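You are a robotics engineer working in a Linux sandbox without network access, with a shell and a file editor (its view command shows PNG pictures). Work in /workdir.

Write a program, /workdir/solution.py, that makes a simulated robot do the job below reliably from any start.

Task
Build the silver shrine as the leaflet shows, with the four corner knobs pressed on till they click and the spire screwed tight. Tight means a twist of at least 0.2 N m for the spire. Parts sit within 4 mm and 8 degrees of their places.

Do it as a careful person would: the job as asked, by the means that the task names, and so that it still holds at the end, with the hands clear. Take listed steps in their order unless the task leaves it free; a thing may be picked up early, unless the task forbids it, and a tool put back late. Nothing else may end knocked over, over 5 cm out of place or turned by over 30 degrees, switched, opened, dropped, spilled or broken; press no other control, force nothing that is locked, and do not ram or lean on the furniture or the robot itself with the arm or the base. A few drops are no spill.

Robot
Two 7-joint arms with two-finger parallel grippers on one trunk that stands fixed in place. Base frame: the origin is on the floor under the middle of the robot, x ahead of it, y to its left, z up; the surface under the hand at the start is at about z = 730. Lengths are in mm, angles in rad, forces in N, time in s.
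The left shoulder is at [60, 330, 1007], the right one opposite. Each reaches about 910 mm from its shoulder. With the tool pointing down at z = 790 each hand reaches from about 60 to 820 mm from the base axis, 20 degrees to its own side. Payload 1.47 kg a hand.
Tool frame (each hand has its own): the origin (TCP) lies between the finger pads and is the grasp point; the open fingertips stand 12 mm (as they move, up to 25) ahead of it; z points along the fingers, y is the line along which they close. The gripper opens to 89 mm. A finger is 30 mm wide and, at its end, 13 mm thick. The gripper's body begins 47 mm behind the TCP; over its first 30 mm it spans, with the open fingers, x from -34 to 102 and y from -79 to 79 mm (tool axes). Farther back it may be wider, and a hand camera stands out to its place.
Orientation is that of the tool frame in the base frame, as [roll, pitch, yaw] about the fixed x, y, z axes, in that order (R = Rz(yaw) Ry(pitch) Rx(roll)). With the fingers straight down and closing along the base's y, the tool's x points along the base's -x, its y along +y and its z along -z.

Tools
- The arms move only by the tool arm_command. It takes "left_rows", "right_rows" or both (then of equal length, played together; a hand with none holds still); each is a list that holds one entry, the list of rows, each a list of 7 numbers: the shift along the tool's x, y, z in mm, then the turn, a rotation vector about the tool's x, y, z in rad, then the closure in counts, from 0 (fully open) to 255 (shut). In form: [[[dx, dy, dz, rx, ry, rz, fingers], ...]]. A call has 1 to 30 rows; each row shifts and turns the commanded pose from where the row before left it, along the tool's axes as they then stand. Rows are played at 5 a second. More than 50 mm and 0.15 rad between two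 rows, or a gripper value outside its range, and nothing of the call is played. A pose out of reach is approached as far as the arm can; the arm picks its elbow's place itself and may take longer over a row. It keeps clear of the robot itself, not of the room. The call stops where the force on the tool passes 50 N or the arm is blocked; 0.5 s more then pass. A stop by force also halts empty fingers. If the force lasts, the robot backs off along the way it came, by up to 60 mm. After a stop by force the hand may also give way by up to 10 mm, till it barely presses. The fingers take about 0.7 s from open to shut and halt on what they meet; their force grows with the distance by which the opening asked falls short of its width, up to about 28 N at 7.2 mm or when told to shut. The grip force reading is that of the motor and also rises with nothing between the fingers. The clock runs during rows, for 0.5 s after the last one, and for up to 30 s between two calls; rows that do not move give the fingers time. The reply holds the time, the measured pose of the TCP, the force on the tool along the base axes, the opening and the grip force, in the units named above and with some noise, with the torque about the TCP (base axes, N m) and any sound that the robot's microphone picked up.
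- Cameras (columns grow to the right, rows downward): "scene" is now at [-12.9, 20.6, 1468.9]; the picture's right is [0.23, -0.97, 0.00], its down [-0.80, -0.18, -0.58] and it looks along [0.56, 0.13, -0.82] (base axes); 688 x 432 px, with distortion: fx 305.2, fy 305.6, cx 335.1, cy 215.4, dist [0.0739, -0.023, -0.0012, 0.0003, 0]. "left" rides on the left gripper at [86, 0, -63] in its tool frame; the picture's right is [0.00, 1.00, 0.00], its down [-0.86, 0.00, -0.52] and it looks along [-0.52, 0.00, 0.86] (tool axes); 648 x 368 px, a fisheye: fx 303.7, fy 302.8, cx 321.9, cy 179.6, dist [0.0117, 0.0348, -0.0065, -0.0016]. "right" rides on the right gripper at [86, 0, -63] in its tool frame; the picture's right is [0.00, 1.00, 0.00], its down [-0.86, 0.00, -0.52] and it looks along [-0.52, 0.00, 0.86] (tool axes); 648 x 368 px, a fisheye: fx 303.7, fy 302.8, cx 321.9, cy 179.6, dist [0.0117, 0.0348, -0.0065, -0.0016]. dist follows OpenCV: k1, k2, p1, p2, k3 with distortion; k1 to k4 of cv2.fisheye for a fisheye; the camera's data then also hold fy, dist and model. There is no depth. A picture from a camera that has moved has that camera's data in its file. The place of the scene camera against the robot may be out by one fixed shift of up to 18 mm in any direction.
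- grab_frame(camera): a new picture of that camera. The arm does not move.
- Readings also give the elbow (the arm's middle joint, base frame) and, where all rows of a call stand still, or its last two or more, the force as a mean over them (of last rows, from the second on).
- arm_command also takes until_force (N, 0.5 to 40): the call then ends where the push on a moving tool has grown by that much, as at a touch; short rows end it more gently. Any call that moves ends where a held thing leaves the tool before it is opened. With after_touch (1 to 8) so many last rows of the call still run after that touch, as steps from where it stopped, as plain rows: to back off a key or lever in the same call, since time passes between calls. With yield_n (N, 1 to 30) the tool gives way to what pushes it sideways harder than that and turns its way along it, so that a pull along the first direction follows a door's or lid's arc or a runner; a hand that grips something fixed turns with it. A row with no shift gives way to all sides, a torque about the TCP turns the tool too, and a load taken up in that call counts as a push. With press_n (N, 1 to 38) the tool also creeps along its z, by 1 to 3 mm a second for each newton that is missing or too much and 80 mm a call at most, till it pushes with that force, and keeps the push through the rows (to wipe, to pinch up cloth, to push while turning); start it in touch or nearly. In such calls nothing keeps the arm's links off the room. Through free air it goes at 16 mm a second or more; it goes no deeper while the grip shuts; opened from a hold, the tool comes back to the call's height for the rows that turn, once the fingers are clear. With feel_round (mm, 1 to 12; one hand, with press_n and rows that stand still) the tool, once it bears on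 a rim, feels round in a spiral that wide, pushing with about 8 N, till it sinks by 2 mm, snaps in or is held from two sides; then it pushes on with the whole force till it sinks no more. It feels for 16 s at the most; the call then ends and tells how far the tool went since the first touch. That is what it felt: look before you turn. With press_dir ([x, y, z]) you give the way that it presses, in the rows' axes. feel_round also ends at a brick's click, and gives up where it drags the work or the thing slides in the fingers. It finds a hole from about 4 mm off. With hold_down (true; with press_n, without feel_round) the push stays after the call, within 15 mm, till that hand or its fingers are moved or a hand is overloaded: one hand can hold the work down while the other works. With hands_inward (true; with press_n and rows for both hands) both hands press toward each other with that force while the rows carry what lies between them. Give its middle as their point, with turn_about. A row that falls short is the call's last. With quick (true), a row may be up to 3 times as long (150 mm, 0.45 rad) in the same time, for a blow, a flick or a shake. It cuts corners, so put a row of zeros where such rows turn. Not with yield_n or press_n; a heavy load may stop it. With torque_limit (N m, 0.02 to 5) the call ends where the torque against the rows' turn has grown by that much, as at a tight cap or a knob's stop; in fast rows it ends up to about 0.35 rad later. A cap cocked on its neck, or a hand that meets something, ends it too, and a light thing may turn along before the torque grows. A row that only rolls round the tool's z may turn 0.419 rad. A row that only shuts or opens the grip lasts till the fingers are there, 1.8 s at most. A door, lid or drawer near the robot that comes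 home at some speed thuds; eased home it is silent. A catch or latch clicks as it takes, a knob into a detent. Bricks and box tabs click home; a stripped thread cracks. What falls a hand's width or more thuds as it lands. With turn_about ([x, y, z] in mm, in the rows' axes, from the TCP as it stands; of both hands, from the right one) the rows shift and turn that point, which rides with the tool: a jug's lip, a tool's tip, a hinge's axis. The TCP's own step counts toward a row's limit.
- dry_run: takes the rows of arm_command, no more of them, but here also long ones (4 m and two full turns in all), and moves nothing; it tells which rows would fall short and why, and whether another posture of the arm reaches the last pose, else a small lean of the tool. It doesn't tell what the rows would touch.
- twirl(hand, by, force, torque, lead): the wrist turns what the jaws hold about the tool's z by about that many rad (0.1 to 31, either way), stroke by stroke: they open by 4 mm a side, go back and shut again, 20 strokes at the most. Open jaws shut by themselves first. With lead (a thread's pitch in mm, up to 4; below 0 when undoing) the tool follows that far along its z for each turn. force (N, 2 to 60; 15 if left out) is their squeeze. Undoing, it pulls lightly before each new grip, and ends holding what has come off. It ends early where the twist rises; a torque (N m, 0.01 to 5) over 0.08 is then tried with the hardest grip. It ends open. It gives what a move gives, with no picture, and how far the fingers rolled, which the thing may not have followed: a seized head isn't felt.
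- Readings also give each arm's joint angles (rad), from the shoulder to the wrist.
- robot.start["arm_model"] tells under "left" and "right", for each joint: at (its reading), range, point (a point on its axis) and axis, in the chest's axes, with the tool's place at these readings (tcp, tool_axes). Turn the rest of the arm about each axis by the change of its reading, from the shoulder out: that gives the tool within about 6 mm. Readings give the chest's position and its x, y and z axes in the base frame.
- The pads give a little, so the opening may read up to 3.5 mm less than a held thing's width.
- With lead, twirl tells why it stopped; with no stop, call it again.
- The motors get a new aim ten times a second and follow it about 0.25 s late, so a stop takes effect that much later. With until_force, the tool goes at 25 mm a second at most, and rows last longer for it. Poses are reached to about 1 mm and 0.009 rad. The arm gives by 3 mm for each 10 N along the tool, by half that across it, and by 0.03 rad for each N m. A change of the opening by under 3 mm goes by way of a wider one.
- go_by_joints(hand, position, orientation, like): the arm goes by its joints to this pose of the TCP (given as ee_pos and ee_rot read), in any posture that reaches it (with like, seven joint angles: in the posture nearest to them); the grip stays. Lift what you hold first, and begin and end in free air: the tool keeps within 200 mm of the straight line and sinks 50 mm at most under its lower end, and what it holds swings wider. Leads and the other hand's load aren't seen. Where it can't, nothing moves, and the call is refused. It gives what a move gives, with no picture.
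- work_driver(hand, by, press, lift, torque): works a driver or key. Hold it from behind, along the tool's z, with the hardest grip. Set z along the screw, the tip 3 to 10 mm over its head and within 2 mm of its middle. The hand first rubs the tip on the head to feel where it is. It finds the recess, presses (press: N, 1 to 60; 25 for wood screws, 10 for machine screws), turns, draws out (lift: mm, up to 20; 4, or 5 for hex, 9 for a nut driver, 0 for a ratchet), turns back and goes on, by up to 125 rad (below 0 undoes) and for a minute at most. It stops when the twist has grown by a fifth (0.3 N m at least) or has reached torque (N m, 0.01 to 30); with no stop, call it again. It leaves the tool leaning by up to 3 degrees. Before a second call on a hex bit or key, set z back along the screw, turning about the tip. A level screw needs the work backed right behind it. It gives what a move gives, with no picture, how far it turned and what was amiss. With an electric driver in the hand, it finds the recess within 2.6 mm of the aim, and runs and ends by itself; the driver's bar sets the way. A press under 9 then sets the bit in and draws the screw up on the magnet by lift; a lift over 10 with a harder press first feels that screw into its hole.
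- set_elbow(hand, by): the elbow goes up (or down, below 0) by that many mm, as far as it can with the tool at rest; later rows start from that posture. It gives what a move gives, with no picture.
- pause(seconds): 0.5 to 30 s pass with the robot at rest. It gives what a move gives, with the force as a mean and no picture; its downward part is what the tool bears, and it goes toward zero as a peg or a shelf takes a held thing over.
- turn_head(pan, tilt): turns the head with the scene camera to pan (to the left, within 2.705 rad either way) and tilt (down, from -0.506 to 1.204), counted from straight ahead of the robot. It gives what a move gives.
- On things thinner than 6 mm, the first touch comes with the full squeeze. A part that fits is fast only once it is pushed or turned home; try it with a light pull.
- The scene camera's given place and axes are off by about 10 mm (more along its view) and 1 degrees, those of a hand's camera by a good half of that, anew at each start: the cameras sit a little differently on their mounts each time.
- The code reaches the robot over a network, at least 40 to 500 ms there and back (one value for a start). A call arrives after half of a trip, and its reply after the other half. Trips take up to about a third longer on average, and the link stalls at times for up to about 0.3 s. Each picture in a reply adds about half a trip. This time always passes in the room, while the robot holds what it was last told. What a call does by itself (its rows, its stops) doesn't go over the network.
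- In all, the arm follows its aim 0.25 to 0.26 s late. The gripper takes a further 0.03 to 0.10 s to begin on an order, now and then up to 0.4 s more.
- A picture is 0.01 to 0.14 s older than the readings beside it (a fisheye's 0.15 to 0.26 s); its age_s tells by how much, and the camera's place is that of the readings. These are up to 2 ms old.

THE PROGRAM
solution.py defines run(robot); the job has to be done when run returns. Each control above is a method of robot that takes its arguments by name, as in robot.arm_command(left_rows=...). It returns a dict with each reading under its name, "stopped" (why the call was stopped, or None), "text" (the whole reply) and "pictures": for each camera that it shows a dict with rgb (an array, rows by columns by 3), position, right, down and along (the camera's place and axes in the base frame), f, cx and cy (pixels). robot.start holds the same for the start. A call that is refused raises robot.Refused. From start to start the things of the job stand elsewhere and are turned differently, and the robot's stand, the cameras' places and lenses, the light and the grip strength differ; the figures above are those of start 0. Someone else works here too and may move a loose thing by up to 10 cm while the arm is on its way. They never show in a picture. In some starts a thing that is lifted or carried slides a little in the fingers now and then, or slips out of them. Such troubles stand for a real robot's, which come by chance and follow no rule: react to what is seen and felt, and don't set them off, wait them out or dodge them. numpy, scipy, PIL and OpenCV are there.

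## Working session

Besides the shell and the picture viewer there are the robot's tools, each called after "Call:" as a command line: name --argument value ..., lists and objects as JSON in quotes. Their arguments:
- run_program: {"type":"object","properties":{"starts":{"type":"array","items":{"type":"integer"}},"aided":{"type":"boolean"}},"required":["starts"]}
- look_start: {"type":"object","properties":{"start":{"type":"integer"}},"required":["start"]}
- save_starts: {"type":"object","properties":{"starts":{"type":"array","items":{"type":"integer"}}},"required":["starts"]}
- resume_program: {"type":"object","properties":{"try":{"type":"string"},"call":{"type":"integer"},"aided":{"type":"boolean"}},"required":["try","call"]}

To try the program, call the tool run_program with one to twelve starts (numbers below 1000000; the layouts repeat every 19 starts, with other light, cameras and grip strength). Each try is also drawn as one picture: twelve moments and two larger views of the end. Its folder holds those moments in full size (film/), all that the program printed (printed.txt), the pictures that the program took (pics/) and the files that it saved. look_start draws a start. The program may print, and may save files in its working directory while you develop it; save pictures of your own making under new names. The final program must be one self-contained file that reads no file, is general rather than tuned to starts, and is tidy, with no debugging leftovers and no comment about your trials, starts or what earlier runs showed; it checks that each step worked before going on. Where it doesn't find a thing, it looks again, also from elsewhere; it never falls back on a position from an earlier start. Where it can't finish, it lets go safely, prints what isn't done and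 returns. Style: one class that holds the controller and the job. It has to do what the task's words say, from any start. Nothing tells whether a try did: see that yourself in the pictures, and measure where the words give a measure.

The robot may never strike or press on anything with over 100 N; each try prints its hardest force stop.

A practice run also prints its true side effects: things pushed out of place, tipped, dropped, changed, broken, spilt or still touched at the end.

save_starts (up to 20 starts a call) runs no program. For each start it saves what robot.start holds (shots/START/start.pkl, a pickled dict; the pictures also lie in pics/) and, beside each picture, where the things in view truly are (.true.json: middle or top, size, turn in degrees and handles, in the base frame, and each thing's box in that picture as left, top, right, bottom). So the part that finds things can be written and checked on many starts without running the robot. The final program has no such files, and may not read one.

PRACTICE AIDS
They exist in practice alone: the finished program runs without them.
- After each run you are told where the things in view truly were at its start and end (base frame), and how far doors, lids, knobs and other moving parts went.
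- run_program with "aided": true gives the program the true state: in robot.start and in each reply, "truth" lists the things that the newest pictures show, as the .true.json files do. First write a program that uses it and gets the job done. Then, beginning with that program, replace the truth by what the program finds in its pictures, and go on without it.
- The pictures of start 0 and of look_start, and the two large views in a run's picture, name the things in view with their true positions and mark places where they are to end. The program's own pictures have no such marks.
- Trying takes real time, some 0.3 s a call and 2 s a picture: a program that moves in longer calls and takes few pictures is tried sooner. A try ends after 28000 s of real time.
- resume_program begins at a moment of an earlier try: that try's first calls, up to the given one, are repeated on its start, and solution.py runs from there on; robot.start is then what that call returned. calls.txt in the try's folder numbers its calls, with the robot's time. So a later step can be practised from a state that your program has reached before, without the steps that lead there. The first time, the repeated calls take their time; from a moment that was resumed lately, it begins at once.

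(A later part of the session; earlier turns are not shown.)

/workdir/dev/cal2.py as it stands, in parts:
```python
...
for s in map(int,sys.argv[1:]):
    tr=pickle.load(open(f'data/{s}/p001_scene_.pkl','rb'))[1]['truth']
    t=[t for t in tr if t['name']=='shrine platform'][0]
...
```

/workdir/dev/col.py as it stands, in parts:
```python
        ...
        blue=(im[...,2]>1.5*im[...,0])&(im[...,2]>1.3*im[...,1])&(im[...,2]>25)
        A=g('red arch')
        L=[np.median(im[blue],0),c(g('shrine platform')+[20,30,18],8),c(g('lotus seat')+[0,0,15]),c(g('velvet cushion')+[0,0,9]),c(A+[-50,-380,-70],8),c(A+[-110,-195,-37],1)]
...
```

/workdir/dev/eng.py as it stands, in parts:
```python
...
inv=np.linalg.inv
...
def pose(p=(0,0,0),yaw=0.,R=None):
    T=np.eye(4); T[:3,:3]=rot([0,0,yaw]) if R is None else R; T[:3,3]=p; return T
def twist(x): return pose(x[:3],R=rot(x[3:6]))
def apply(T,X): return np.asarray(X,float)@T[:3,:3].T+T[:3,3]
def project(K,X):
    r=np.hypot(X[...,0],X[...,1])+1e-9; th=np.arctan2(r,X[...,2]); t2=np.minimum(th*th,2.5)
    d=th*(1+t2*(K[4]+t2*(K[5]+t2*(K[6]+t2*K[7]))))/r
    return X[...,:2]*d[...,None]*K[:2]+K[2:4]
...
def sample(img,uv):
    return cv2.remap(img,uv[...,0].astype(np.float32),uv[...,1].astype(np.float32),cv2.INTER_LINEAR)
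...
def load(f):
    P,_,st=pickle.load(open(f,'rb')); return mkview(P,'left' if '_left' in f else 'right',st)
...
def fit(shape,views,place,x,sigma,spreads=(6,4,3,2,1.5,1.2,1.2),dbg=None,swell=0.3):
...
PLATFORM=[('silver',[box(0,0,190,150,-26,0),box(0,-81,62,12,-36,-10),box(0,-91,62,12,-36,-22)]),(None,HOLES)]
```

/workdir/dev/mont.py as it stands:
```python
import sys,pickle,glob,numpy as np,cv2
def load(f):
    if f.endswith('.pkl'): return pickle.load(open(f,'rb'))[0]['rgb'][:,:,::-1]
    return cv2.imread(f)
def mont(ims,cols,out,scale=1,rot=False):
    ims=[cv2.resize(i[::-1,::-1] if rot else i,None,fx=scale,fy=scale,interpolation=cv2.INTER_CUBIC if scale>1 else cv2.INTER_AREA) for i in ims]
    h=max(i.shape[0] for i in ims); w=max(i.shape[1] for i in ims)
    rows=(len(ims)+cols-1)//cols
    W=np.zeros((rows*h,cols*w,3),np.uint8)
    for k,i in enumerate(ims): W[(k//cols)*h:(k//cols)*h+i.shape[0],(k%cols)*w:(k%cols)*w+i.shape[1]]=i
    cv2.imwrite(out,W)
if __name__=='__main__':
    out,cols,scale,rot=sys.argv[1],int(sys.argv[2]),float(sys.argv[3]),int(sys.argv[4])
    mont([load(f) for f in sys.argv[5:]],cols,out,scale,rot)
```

View /tmp/a.png

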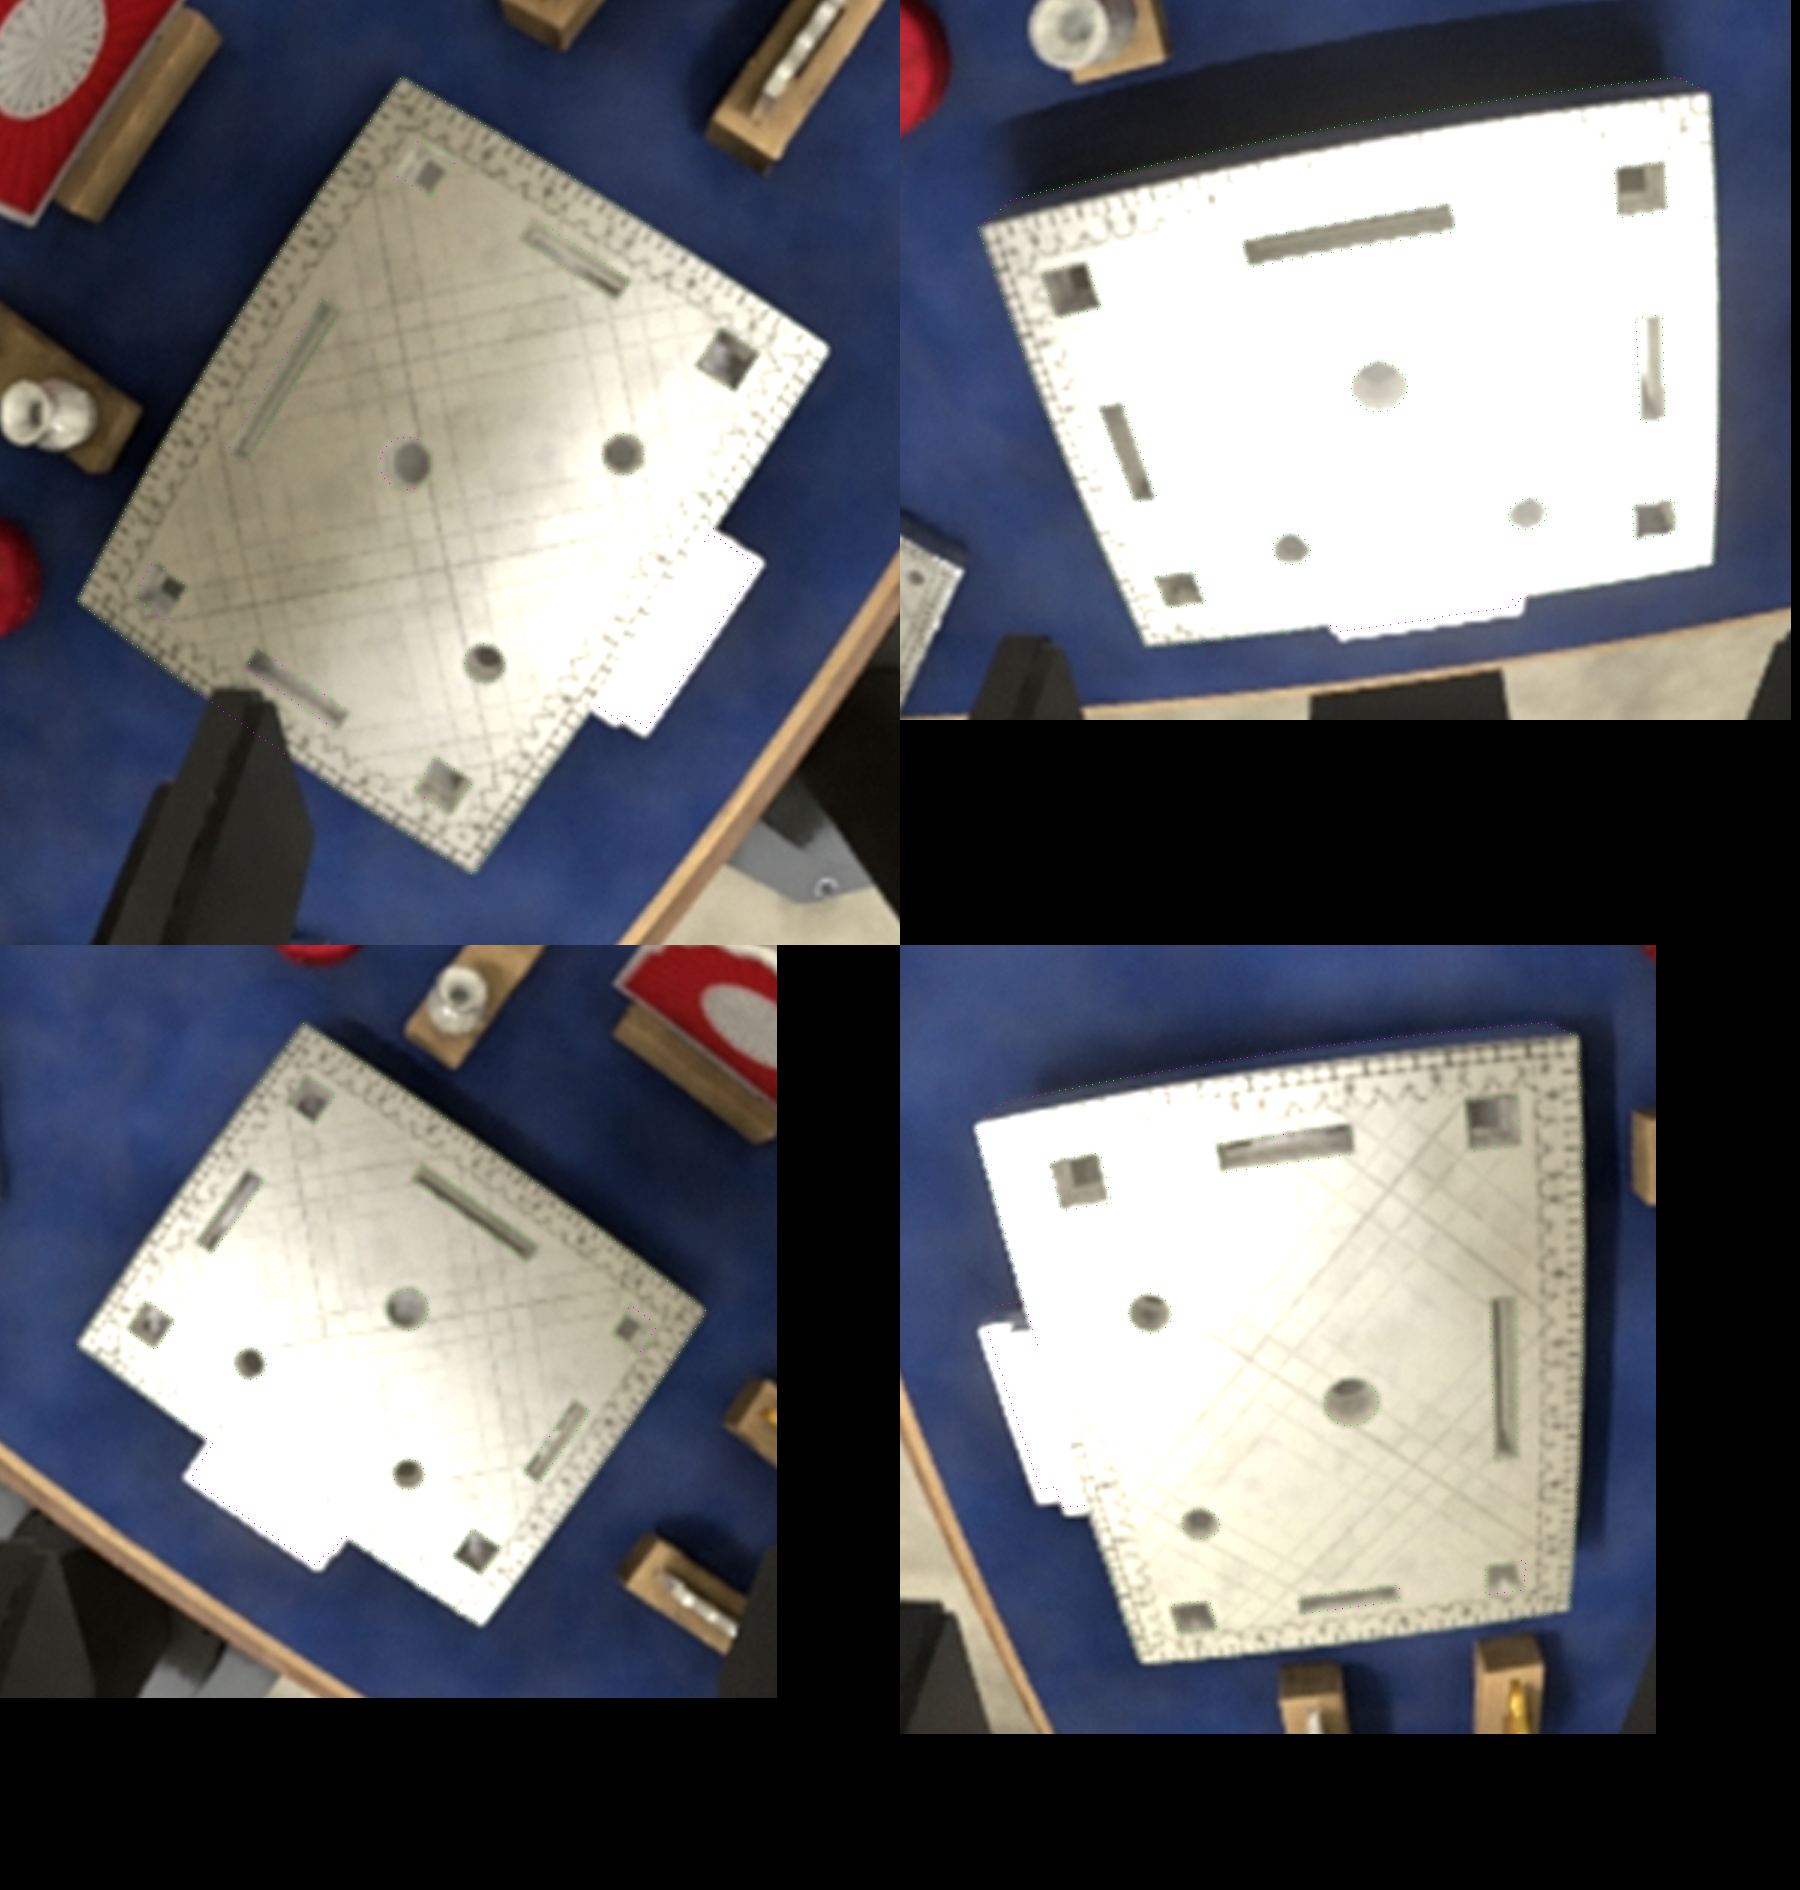

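```bash
cd /workdir; sed -i "s/^PLATFORM=.*/PLATFORM=[('silver',[np.array(rect(0,0,190,150,0.))]),(None,HOLES)]/" dev/eng.py
cat > dev/cal3.py <<'EOF'
import sys; sys.path.insert(0,'dev')
from eng import *
for s in range(19):
    tr=pickle.load(open(f'data/{s}/p001_scene_.pkl','rb'))[1]['truth']
    t=[t for t in tr if t['name']=='shrine platform'][0]
    V=[load(f) for f in sorted(glob.glob(f'data/{s}/p*cal.pkl'))]
    T0=pose((*t['centre'][:2],781),np.radians(t['yaw']))@pose((0,11,0))
    out={}
    for k,h in enumerate(('left','right')):
        W=[v for v in V if v.hand==h]
        f=fit(PLATFORM,W,lambda x,v:inv(v.given@twist(x[:6]))@T0@pose(x[6:9],x[9]),np.zeros(10),[10,10,10,.015,.015,.015,10,10,5,.05],(14,10,7,5,3,2,1.5,1.2,1.2))
        out[h]=f.x
    print(s,out['left'][6:]*[1,1,1,1e3],out['right'][6:]*[1,1,1,1e3]-out['left'][6:]*[1,1,1,1e3],'%.2f'%f.score,f.swell.mean().round(2))
    pickle.dump(out,open(f'data/cal{s}.pkl','wb'))
EOF
python3 dev/cal3.py
cat > dev/map1.py <<'EOF'
import sys; sys.path.insert(0,'dev')
from eng import *
from mont import mont
def views(s,kind='*'):
    cal=pickle.load(open(f'data/cal{s}.pkl','rb'))
    V=[load(f) for f in sorted(glob.glob(f'data/{s}/p*t_{kind}.pkl'))]
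    for v in V: v.cam=v.given@twist(cal[v.hand][:6])
    return V
def truth(s): return pickle.load(open(f'data/{s}/p001_scene_.pkl','rb'))[1]['truth']
if __name__=='__main__':
  ims=[]
  for s in map(int,sys.argv[2:]):
    V=views(s); tr=truth(s); A=[t for t in tr if t['name']=='red arch'][0]
    T=pose((*A['centre'][:2],float(sys.argv[1])),np.radians(A['yaw']))
    a,b=np.meshgrid(np.arange(-500,450,1.),-np.arange(-120,380,1.))
    X=apply(T,np.stack([a,b,0*a],-1)); S=[]
    for v in V:
        uv=project(v.K,apply(inv(v.cam),X)); c=sample(v.rgb,uv); c[sample(v.open,uv)<.9]=np.nan; S.append(c)
    ims.append(np.clip(np.nan_to_num(np.nanmedian(S,0))*1.3,0,255).astype(np.uint8)[:,:,::-1].copy())
    cv2.putText(ims[-1],str(s),(5,30),0,1,(0,255,0),2)
  mont(ims,2,'/tmp/a.png')
EOF
python3 dev/map1.py 746 15 1 6 14 17 10 2>/dev/null
```

```text
0 [ 0.44 -0.16 -0.46  9.73] [-0.59  0.37 -0.21 -0.27] 0.36 -0.15
1 [ 0.42  0.65 -0.49 -4.39] [-0.51 -0.67  0.14  0.59] 0.40 -0.1
2 [-0.56  0.67 -0.47 -7.48] [ 0.42 -0.51 -0.64  0.72] 0.38 -0.07
3 [-0.73 -0.16  0.05 -2.28] [ 0.74  0.36 -1.15 -6.95] 0.41 -0.13
4 [ 0.14 -0.19 -0.66  5.83] [ 0.17 -0.72 -0.02 -3.35] 0.30 -0.04
5 [-0.47 -0.7  -0.18 12.89] [ 0.36  0.56 -0.54 -2.77] 0.35 0.04
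6 [-0.03 -1.3  -0.86  4.72] [0.38 0.84 0.06 1.09] 0.35 0.04
7 [-0.09 -0.53 -0.1   5.95] [-0.09  1.12 -0.97 -6.44] 0.31 0.11
8 [-0.97  0.58 -0.06 -1.05] [ 0.76 -0.17 -0.26 -3.17] 0.36 0.03
9 [-0.79  0.03 -0.15  7.  ] [ 0.64 -0.11 -0.58  0.2 ] 0.40 -0.08
10 [ 0.33 -0.5  -0.33 -1.59] [-0.14  0.7  -0.25 -2.72] 0.34 -0.09
11 [-0.1  -0.94 -0.61  7.61] [-0.16  0.86 -0.22 -4.29] 0.36 -0.11
12 [ 0.82 -0.55 -1.   -1.23] [-0.55  0.57  0.27  0.15] 0.39 -0.12
13 [ 0.05 -0.22 -0.65 -2.14] [ 0.03  0.55  0.45 -5.86] 0.30 0.09
14 [ 0.86 -0.67 -0.45 -1.58] [-0.47  0.73 -0.3   2.11] 0.39 -0.09
15 [-1.    0.23 -0.3   4.09] [ 0.83 -0.22 -0.59  0.93] 0.39 -0.06
16 [ 0.16  0.92 -0.54 -5.  ] [ 0.18 -0.94 -0.31 -3.36] 0.34 -0.04
17 [-0.1   1.07 -0.28  9.05] [ 0.48 -0.57 -0.62 -2.08] 0.33 0.06
18 [ 0.8   0.2  -0.44 -1.91] [-0.33  0.47 -0.2  -0.09] 0.31 -0.06
```

View /tmp/a.png

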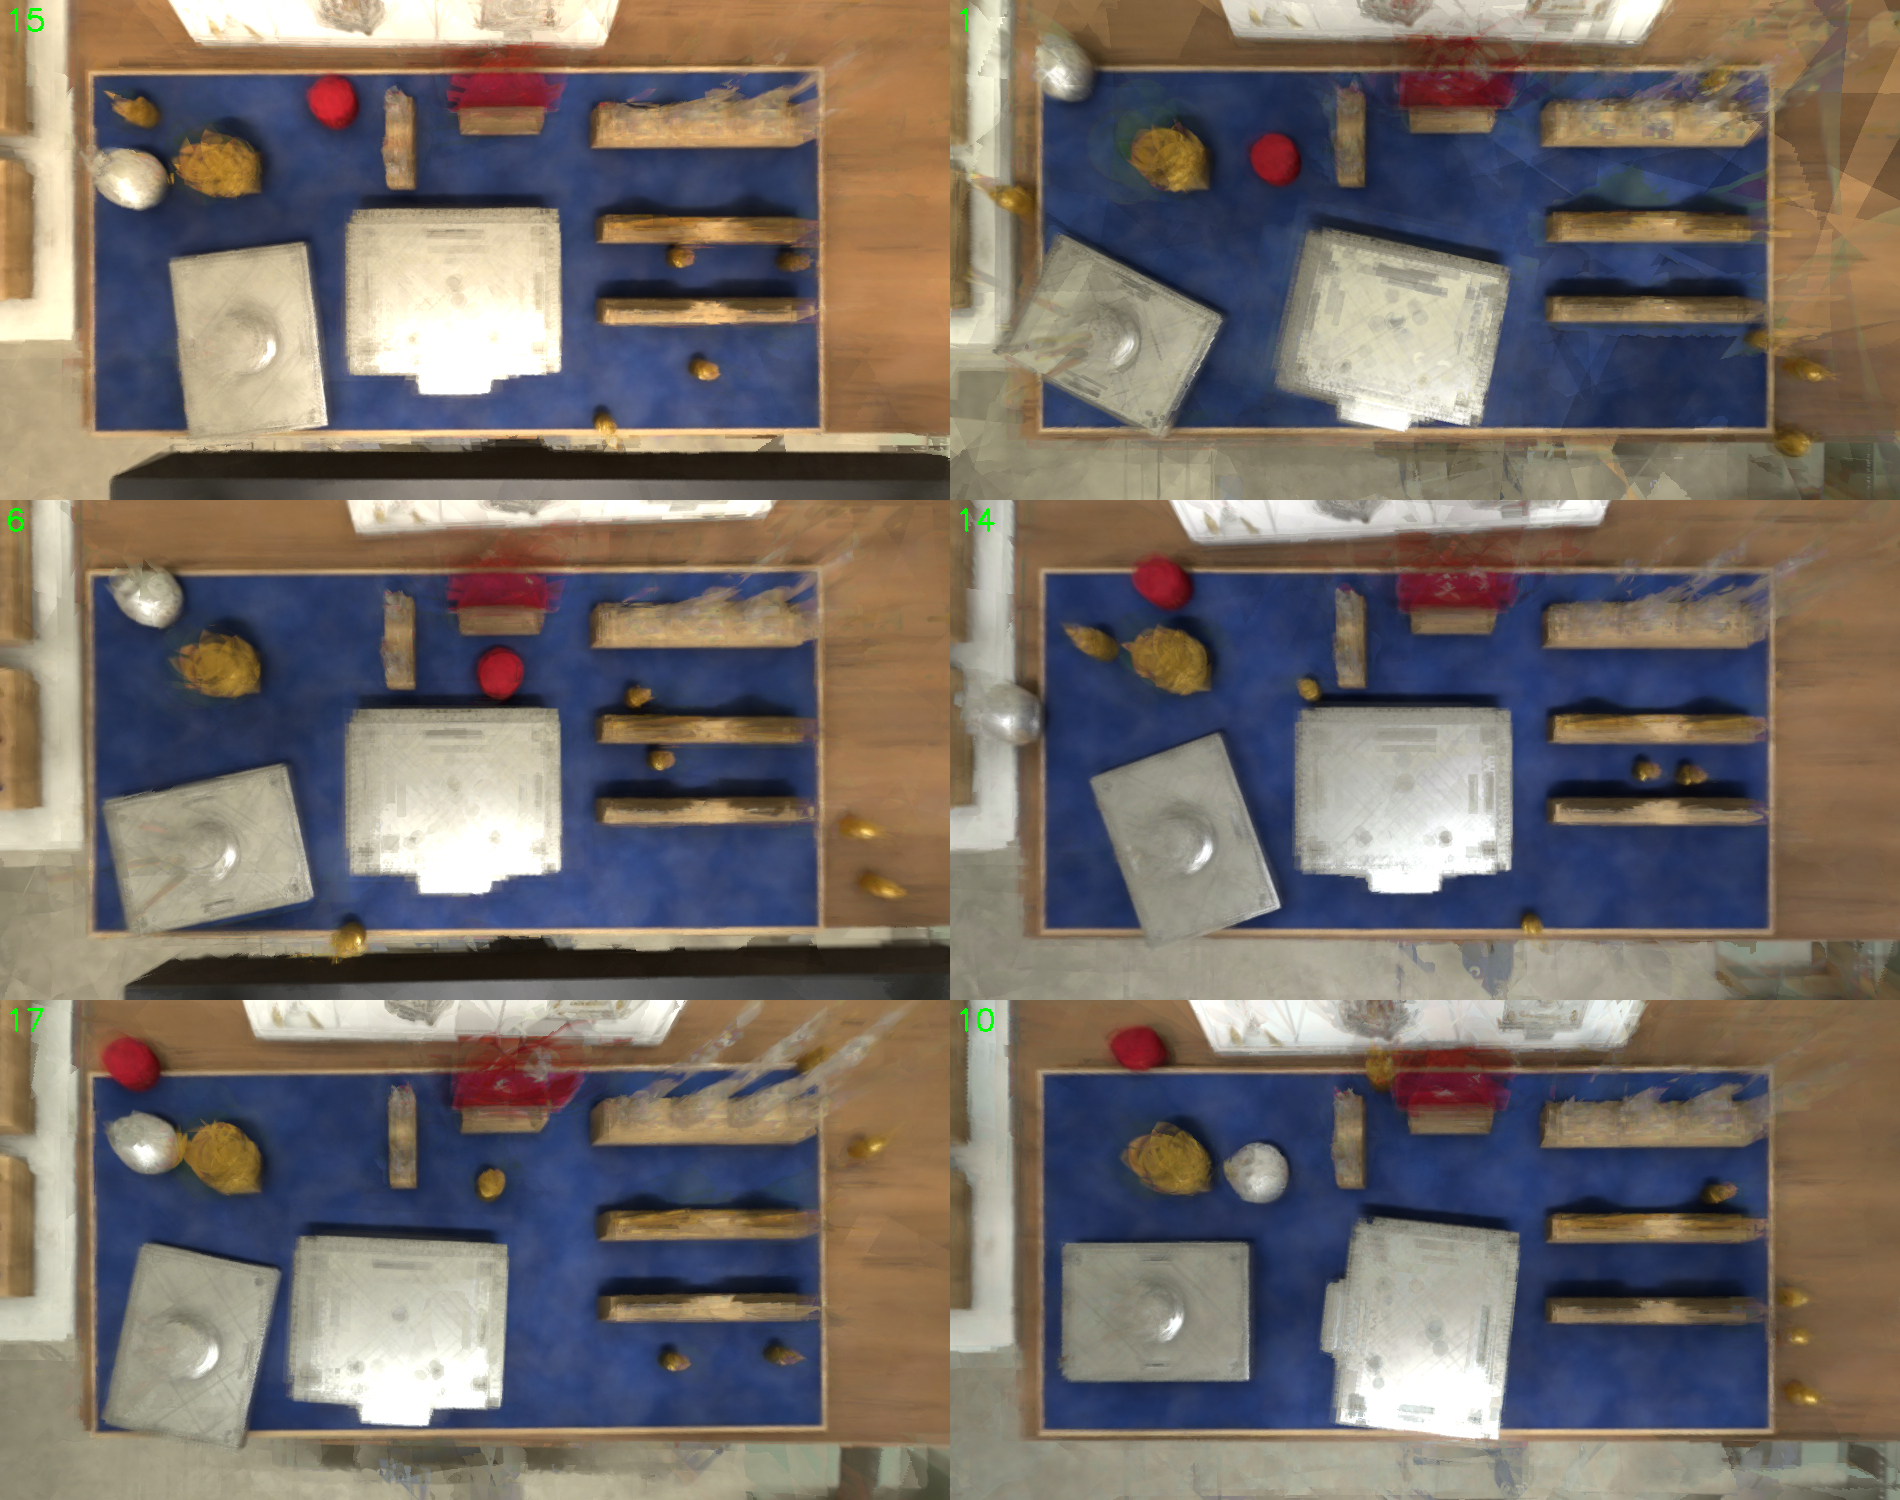

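```bash
cd /workdir && ls && ls dev runs | head -80 && cat dev/m0.py && cat dev/eng.py
```

```text
data
dev
pics
runs
shots
solution.py
start0
dev:
ba.py
base.py
cal1.py
cal2.py
cal3.py
col.py
eng.py
kin.py
m0.py
map1.py
meas1.py
mont.py

runs:
002_start2
003_start2
004_start10
005_start1
006_start0
006_start1
006_start2
006_start3
006_start4
006_start5
006_start6
006_start7
006_start8
006_start9
007_start10
007_start11
007_start12
007_start13
007_start14
007_start15
007_start16
007_start17
007_start18
import numpy as np, cv2, pickle, time
from scipy.spatial.transform import Rotation
def rot(v): return cv2.Rodrigues(np.asarray(v,float))[0]
def rotvec(R): return Rotation.from_matrix(R).as_rotvec()
def pose(p=(0,0,0),yaw=0.,R=None):
    T=np.eye(4); T[:3,:3]=rot([0,0,yaw]) if R is None else R; T[:3,3]=p; return T
def tool(p,heading,pitch=0.):
    """tool pointing down, camera side toward heading; pitch>0 makes the camera look more nearly straight down"""
    return pose(p,R=rot([0,0,heading])@np.diag([1.,-1,-1])@rot([0,pitch,0]))
def up(T,dz): T=T.copy(); T[2,3]+=dz; return T
inv=np.linalg.inv
CAM=np.array([86.,0,-63]); LOOK=np.array([-0.5165,0,0.8563])
class M:
    def __init__(s,robot):
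        s.robot=robot; s.state=robot.start; s.model=robot.start['arm_model']; s.n=0
        s.chest=pose(robot.start['chest position'],R=np.array(robot.start['chest axes']).T)
        s.closure={'left':0,'right':0}
    def call(s,name,**k):
        s.state=getattr(s.robot,name)(**k); return s.state
    def tcp(s,h): return pose(s.state[h+'_ee_pos'],R=Rotation.from_euler('xyz',s.state[h+'_ee_rot']).as_matrix())
    def q(s,h): return np.array(s.state[h+'_joint angles'])
    def fk(s,h,q):
        m=s.model[h]; R=s.chest[:3,:3]; t=s.chest[:3,3]; P=[];A=[]
        for p,a,d in zip(np.array(m['point']),np.array(m['axis']),q-np.array(m['at'])):
            P.append(R@p+t); A.append(R@a)
            R=R@rot(a/np.linalg.norm(a)*d); t=P[-1]-R@p
        return pose(R@m['tcp']+t,R=R@np.array(m['tool_axes']).T),np.array(P),np.array(A)
    def shoulder(s,h): return (s.chest@np.r_[s.model[h]['point'][0],1])[:3]
    def ik(s,h,T,q):
        lim=np.array(s.model[h]['range']); q=np.array(q,float); w=np.array([0,0,0.02,0,0,0,0])
        for it in range(30):
            F,P,A=s.fk(h,q)
            e=np.r_[(T[:3,3]-F[:3,3])/200,rotvec(T[:3,:3]@F[:3,:3].T)]
            J=np.r_[np.cross(A,F[:3,3]-P).T/200,A.T]
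            over=q-np.clip(q,lim[:,0]+0.3,lim[:,1]-0.3)
            Mx=np.r_[J,np.diag(w),0.1*np.diag(over!=0),0.02*np.eye(7)]
            d=np.linalg.lstsq(Mx,np.r_[e,-w*q,-0.1*over,np.zeros(7)],rcond=None)[0]
            q+=d*min(1,0.4/np.abs(d).max())
            if np.abs(d).max()<2e-3: break
        ok=np.linalg.norm(e)<0.008 and (q>lim[:,0]+0.1).all() and (q<lim[:,1]-0.1).all() and q[3]>0.45
        return q if ok else None
    def posture(s,h,T):
        d=T[:2,3]-s.shoulder(h)[:2]; az=np.arctan2(d[1],d[0]); sg=1 if h=='right' else -1
        phi=(az-np.arctan2(T[1,0],T[0,0])+np.pi)%(2*np.pi)-np.pi
        return s.ik(h,T,[sg*az,0,0,1.9,0,1.2,sg*np.clip(phi,-2.7,2.7)])
    def rows(s,h,T,step=45):
        A=s.tcp(h); v=rotvec(A[:3,:3].T@T[:3,:3]); d=T[:3,3]-A[:3,3]
        n=int(max(1,np.ceil(np.linalg.norm(d)/step),np.ceil(np.linalg.norm(v)/0.14)))
        return [[*map(float,(A[:3,:3]@rot(v*i/n)).T@d/n),*map(float,v/n),s.closure[h]] for i in range(n)]
    def play(s,h,rows,**k):
        for i in range(0,len(rows),30):
            r=s.call('arm_command',**{h+'_rows':[rows[i:i+30]]},**k)
            if r['stopped']: break
        return r
    def line(s,h,T,step=45,**k): return s.play(h,s.rows(h,T,step),**k)
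    def rest(s,h,n=2): return s.play(h,[[0]*6+[s.closure[h]]]*n)
    def jgo(s,h,T):
        q=s.posture(h,T)
        if q is None: print('no posture',h,np.round(T[:3,3])); return False
        t=s.state['t']; q0=s.q(h)
        sag=min(s.fk(h,q0+(q-q0)*u)[0][2,3] for u in np.linspace(0,1,11))-min(T[2,3],s.tcp(h)[2,3])
        try:
            r=s.call('go_by_joints',hand=h,position=T[:3,3].tolist(),orientation=Rotation.from_matrix(T[:3,:3]).as_euler('xyz').tolist(),like=q.tolist())
        except s.robot.Refused as e:
            print('refused',h,np.round(T[:3,3]),e); return False
        pass
        return True
    def pic(s,h,name=''):
        r=s.robot.grab_frame(camera=h); P=r['pictures'][h]; s.n+=1
        pickle.dump((P,{k:v for k,v in r.items() if k!='pictures'},{k:v for k,v in s.state.items() if k!='pictures'}),open(f'p{s.n:03d}_{h}_{name}.pkl','wb'))
        return P
    def viewpose(s,target,dist,heading,pitch):
        T=tool((0,0,0),heading,pitch); T[:3,3]=np.array(target)-T[:3,:3]@(CAM+dist*LOOK); return T
    def park(s,h):
        sg=1 if h=='left' else -1
        s.jgo(h,tool((330,sg*500,1080),-sg*np.pi/2))
import numpy as np, cv2, pickle, glob, sys, time
from types import SimpleNamespace as NS
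from scipy.spatial.transform import Rotation
np.set_printoptions(linewidth=200,suppress=True,precision=2)
inv=np.linalg.inv
def rot(v): return cv2.Rodrigues(np.asarray(v,float))[0]
def rotvec(R): return Rotation.from_matrix(R).as_rotvec()
def pose(p=(0,0,0),yaw=0.,R=None):
    T=np.eye(4); T[:3,:3]=rot([0,0,yaw]) if R is None else R; T[:3,3]=p; return T
def twist(x): return pose(x[:3],R=rot(x[3:6]))
def apply(T,X): return np.asarray(X,float)@T[:3,:3].T+T[:3,3]
def project(K,X):
    r=np.hypot(X[...,0],X[...,1])+1e-9; th=np.arctan2(r,X[...,2]); t2=np.minimum(th*th,2.5)
    d=th*(1+t2*(K[4]+t2*(K[5]+t2*(K[6]+t2*K[7]))))/r
    return X[...,:2]*d[...,None]*K[:2]+K[2:4]
def rays(K,uv):
    xy=(np.asarray(uv,float)-K[2:4])/K[:2]; d=np.linalg.norm(xy,axis=-1,keepdims=True)+1e-9; th=d
    for i in range(8):
        t2=th*th; th=d/(1+t2*(K[4]+t2*(K[5]+t2*(K[6]+t2*K[7]))))
    return np.concatenate([xy*np.sin(th)/d,np.cos(th)],-1)
def sample(img,uv):
    return cv2.remap(img,uv[...,0].astype(np.float32),uv[...,1].astype(np.float32),cv2.INTER_LINEAR)
def ramp(x,a,b): return np.clip((x-a)/(b-a),0,1)
def mkview(P,hand,state=None):
    u,_,vt=np.linalg.svd(np.array([P['right'],P['down'],P['along']],float).T)
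    rgb=P['rgb'].astype(np.float32)
    v=NS(hand=hand,given=pose(P['position'],R=u@vt),K=np.array([P['f'],P['fy'],P['cx'],P['cy'],*P['dist'][:4]]),rgb=rgb,state=state)
    s=cv2.GaussianBlur(rgb,(0,0),0.6); L=np.log(s+2); a=L[...,0]-L[...,1]; b=L[...,2]-L[...,1]; top=s.max(-1)
    mat=(b>0.3)&(a<0)&(top>35)
    if mat.sum()>2000: a=a-np.clip(np.median(a[mat])+0.24,-.15,.15); b=b-np.clip(np.median(b[mat])-0.48,-.15,.15)
    dark=(top<52)&(np.abs(b)<0.3)&(np.abs(a)<0.25)
    dark[:170]=False
    n,lab=cv2.connectedComponents(cv2.morphologyEx(dark.astype(np.uint8),cv2.MORPH_OPEN,np.ones((5,5))))
    hid=np.isin(lab,[l for l in np.unique(lab[-4]) if l])
    vv,uu=np.mgrid[:rgb.shape[0],:rgb.shape[1]]
    hid|=np.hypot(uu-v.K[2],vv-v.K[3])>330
    v.open=1-cv2.dilate(hid.astype(np.float32),np.ones((5,5)))
    v.blue=ramp(b-a,0.25,0.5)
    v.gold=ramp(-b,0.55,0.8)*ramp(a,0.7,0.5)
    v.red=ramp(a,0.6,0.9)
    v.silver=ramp(np.abs(a-b-0.07),0.4,0.22)*ramp(top,25,50)
    v.a,v.b=a,b
    return v
def load(f):
    P,_,st=pickle.load(open(f,'rb')); return mkview(P,'left' if '_left' in f else 'right',st)
def loop(pts,step):
    """samples along a closed polygon: points and unit tangents"""
    pts=np.asarray(pts,float); X=[];D=[]
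    for a,b in zip(pts,np.roll(pts,-1,0)):
        l=np.linalg.norm(b-a); n=max(1,int(l/step))
        for u in (np.arange(n)+.5)/n: X.append(a+u*(b-a)); D.append((b-a)/l)
    return np.c_[X,D]
def rect(x,y,w,h,z): return [(x-w/2,y-h/2,z),(x+w/2,y-h/2,z),(x+w/2,y+h/2,z),(x-w/2,y+h/2,z)]
def ring(x,y,r,z,n=24): return [(x+r*np.cos(a),y+r*np.sin(a),z) for a in np.arange(n)*2*np.pi/n]
def box(x,y,w,h,z0,z1): return np.array(rect(x,y,w,h,z0)+rect(x,y,w,h,z1))
def lathe(prof,n=20): return [np.array(ring(0,0,a[0],a[1],n)+ring(0,0,b[0],b[1],n)) for a,b in zip(prof,prof[1:])]
def slab(poly,t): return np.array([(x,y,z) for x,z in poly for y in (-t/2,t/2)])
TINT={'silver':(1,.98,.94),'gold':(1,.75,.26),'red':(1,.22,.27),'wood':(1,.8,.56)}
def outline(pieces,Tc,step=2.5):
    """points and tangents of the outline of convex pieces as a camera sees them"""
    E=[];planes=[];first=[0]
    mid=apply(Tc,pieces[0].mean(0)); R=rot(np.cross(mid/np.linalg.norm(mid),[0,0,1])); Tv=pose(R=R)@Tc
    for p in pieces:
        c=apply(Tv,p); q=300*c[:,:2]/np.maximum(c[:,2:],5)
        i=cv2.convexHull(q.astype(np.float32),returnPoints=False)[:,0]; j=np.roll(i,-1)
        d=q[j]-q[i]; l=np.linalg.norm(d,axis=1)+1e-9; n=np.c_[d[:,1],-d[:,0]]/l[:,None]
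        planes.append(np.c_[n,-(n*q[i]).sum(1)]); first.append(first[-1]+len(i))
        cum=np.cumsum(l); at=np.arange(step/2,cum[-1],step); k=np.searchsorted(cum,at); u=(1-(cum[k]-at)/l[k])[:,None]
        D=p[j][k]-p[i][k]
        E.append(np.c_[p[i][k]+u*D,D/np.linalg.norm(D,axis=1,keepdims=True),q[i][k]+u*d[k]+0.4*n[k],np.ones(len(k))])
    E=np.vstack(E)
    return E[np.maximum.reduceat(E[:,6:]@np.vstack(planes).T,first[:-1],axis=1).min(1)>0,:6]
def measure(v,Tc,E,mat,spread):
    uv=project(v.K,apply(Tc,E[:,:3])); t=project(v.K,apply(Tc,E[:,:3]+0.1*E[:,3:]))-uv
    t/=np.linalg.norm(t,axis=1,keepdims=True)+1e-12; n=np.c_[t[:,1],-t[:,0]]
    d=np.arange(-int(5*spread)-5,int(5*spread)+6)*0.5
    at=uv[:,None]+n[:,None]*d[None,:,None]
    c=sum(sample(v.rgb,at+k*t[:,None]) for k in (-1,0,1))/3
    g=c[:,3:-1]-c[:,1:-3]+0.5*(c[:,4:]-c[:,:-4]) if False else c[:,4:-2]-c[:,2:-4]+0.3*(c[:,5:-1]-c[:,1:-5])
    if mat:
        m=np.array(TINT[mat]); m/=np.linalg.norm(m); g=g-0.7*(g@m)[...,None]*m
        cls=sample(getattr(v,mat),at); gate=0.12+np.clip(cls[:,:-6]-cls[:,6:],0,1)
    else: gate=0.3
    g=np.linalg.norm(g,axis=-1); d=d[3:-3]
    s=gate*g/(g+0.15*c.mean((1,2))[:,None]+4)
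    peak=np.zeros(g.shape,bool); peak[:,1:-1]=(g[:,1:-1]>=g[:,:-2])&(g[:,1:-1]>g[:,2:])
    k=np.clip((s*peak*np.exp(-0.5*(d/spread)**2)).argmax(1),1,len(d)-2); i=np.arange(len(k))
    a,b,e=g[i,k-1],g[i,k],g[i,k+1]
    off=d[k]+0.25*np.clip((a-e)/np.minimum(a-2*b+e,-1e-6),-1,1)
    seen=sample(v.open,at).min(1)>0.9
    return uv,n,off,(s*peak)[i,k]*seen,seen
def fit(shape,views,place,x,sigma,spreads=(6,4,3,2,1.5,1.2,1.2),dbg=None,swell=0.3):
    x=np.array(x,float); x0=x.copy(); sigma=np.array(sigma,float); nx=len(x); nv=len(views)
    for spread in spreads:
        J=[];r=[];w=[];S=[];I=[]
        for iv,v in enumerate(views):
            Tc=place(x,v); Td=[place(x+1e-3*sigma*e,v) for e in np.eye(nx)]
            for mat,body in shape:
                E=outline(body,Tc) if mat else body
                if not len(E): continue
                uv,n,off,s,seen=measure(v,Tc,E,mat,spread)
                j=np.zeros((len(E),nx+nv)); j[:,nx+iv]=swell if mat else 0
                j[:,:nx]=np.stack([((project(v.K,apply(T,E[:,:3]))-uv)*n).sum(1)*1e3 for T in Td],1)
                J.append(j[seen]); r.append(off[seen]); w.append(s[seen]); I.append(np.full(seen.sum(),iv))
                if dbg is not None and spread==spreads[-1]: dbg[(iv,mat,len(body))]=(uv,n,off,s)
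        J,r,w,I=np.vstack(J),np.concatenate(r),np.concatenate(w),np.concatenate(I)
        prior=np.r_[(x0-x)/sigma,np.zeros(nv)]; d=np.zeros(nx+nv)
        for it in range(5):
            W=w/(1+((r-J@d)/(0.4*spread))**2)
            H=J.T@(J*W[:,None])+np.eye(nx+nv)
            d=np.linalg.solve(H,J.T@(W*r)+prior)
        x+=d[:nx]*sigma
    res=r-J@d
    return NS(x=x,score=(w*np.exp(-0.5*(res/0.8)**2)).sum()/max(len(w),1),n=len(w),std=np.sqrt(np.diag(inv(H)))[:nx]*sigma,swell=d[nx:]*swell,res=res,w=w,I=I)
def draw(v,dbg,iv,scale=3,crop=True,pad=25):
    im=cv2.resize(np.clip(v.rgb[:,:,::-1]*1.3,0,255).astype(np.uint8),None,fx=scale,fy=scale,interpolation=cv2.INTER_CUBIC); U=[]
    for (i,*_),(uv,n,off,s) in dbg.items():
        if i!=iv: continue
        U.append(uv)
        for a,b,o,w in zip(uv,n,off,s):
            cv2.circle(im,tuple(((a+.5)*scale-.5).round().astype(int).tolist()),1 if scale>3 else 0,(0,255,0) if w>.1 and abs(o)<1 else (255,0,255),-1)
    if crop and U:
        U=np.vstack(U); a=np.maximum(U.min(0)-pad,0).astype(int)*scale; b=(U.max(0)+pad).astype(int)*scale; im=im[a[1]:b[1],a[0]:b[0]]
    return im
HOLES=np.vstack([loop(rect(x,y,13.4,13.4,0),2.5) for x in (-75,75) for y in (-52,52)]+[loop(rect(x,0,7.4,33.2,0),2.5) for x in (-75,75)]+[loop(rect(0,52,53.2,7.4,0),2.5),loop(ring(0,8,7.6,0),2),loop(ring(-36,-42,5.9,0,16),2),loop(ring(36,-42,5.9,0,16),2)])
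PLATFORM=[('silver',[np.array(rect(0,0,190,150,0.))]),(None,HOLES)]
```

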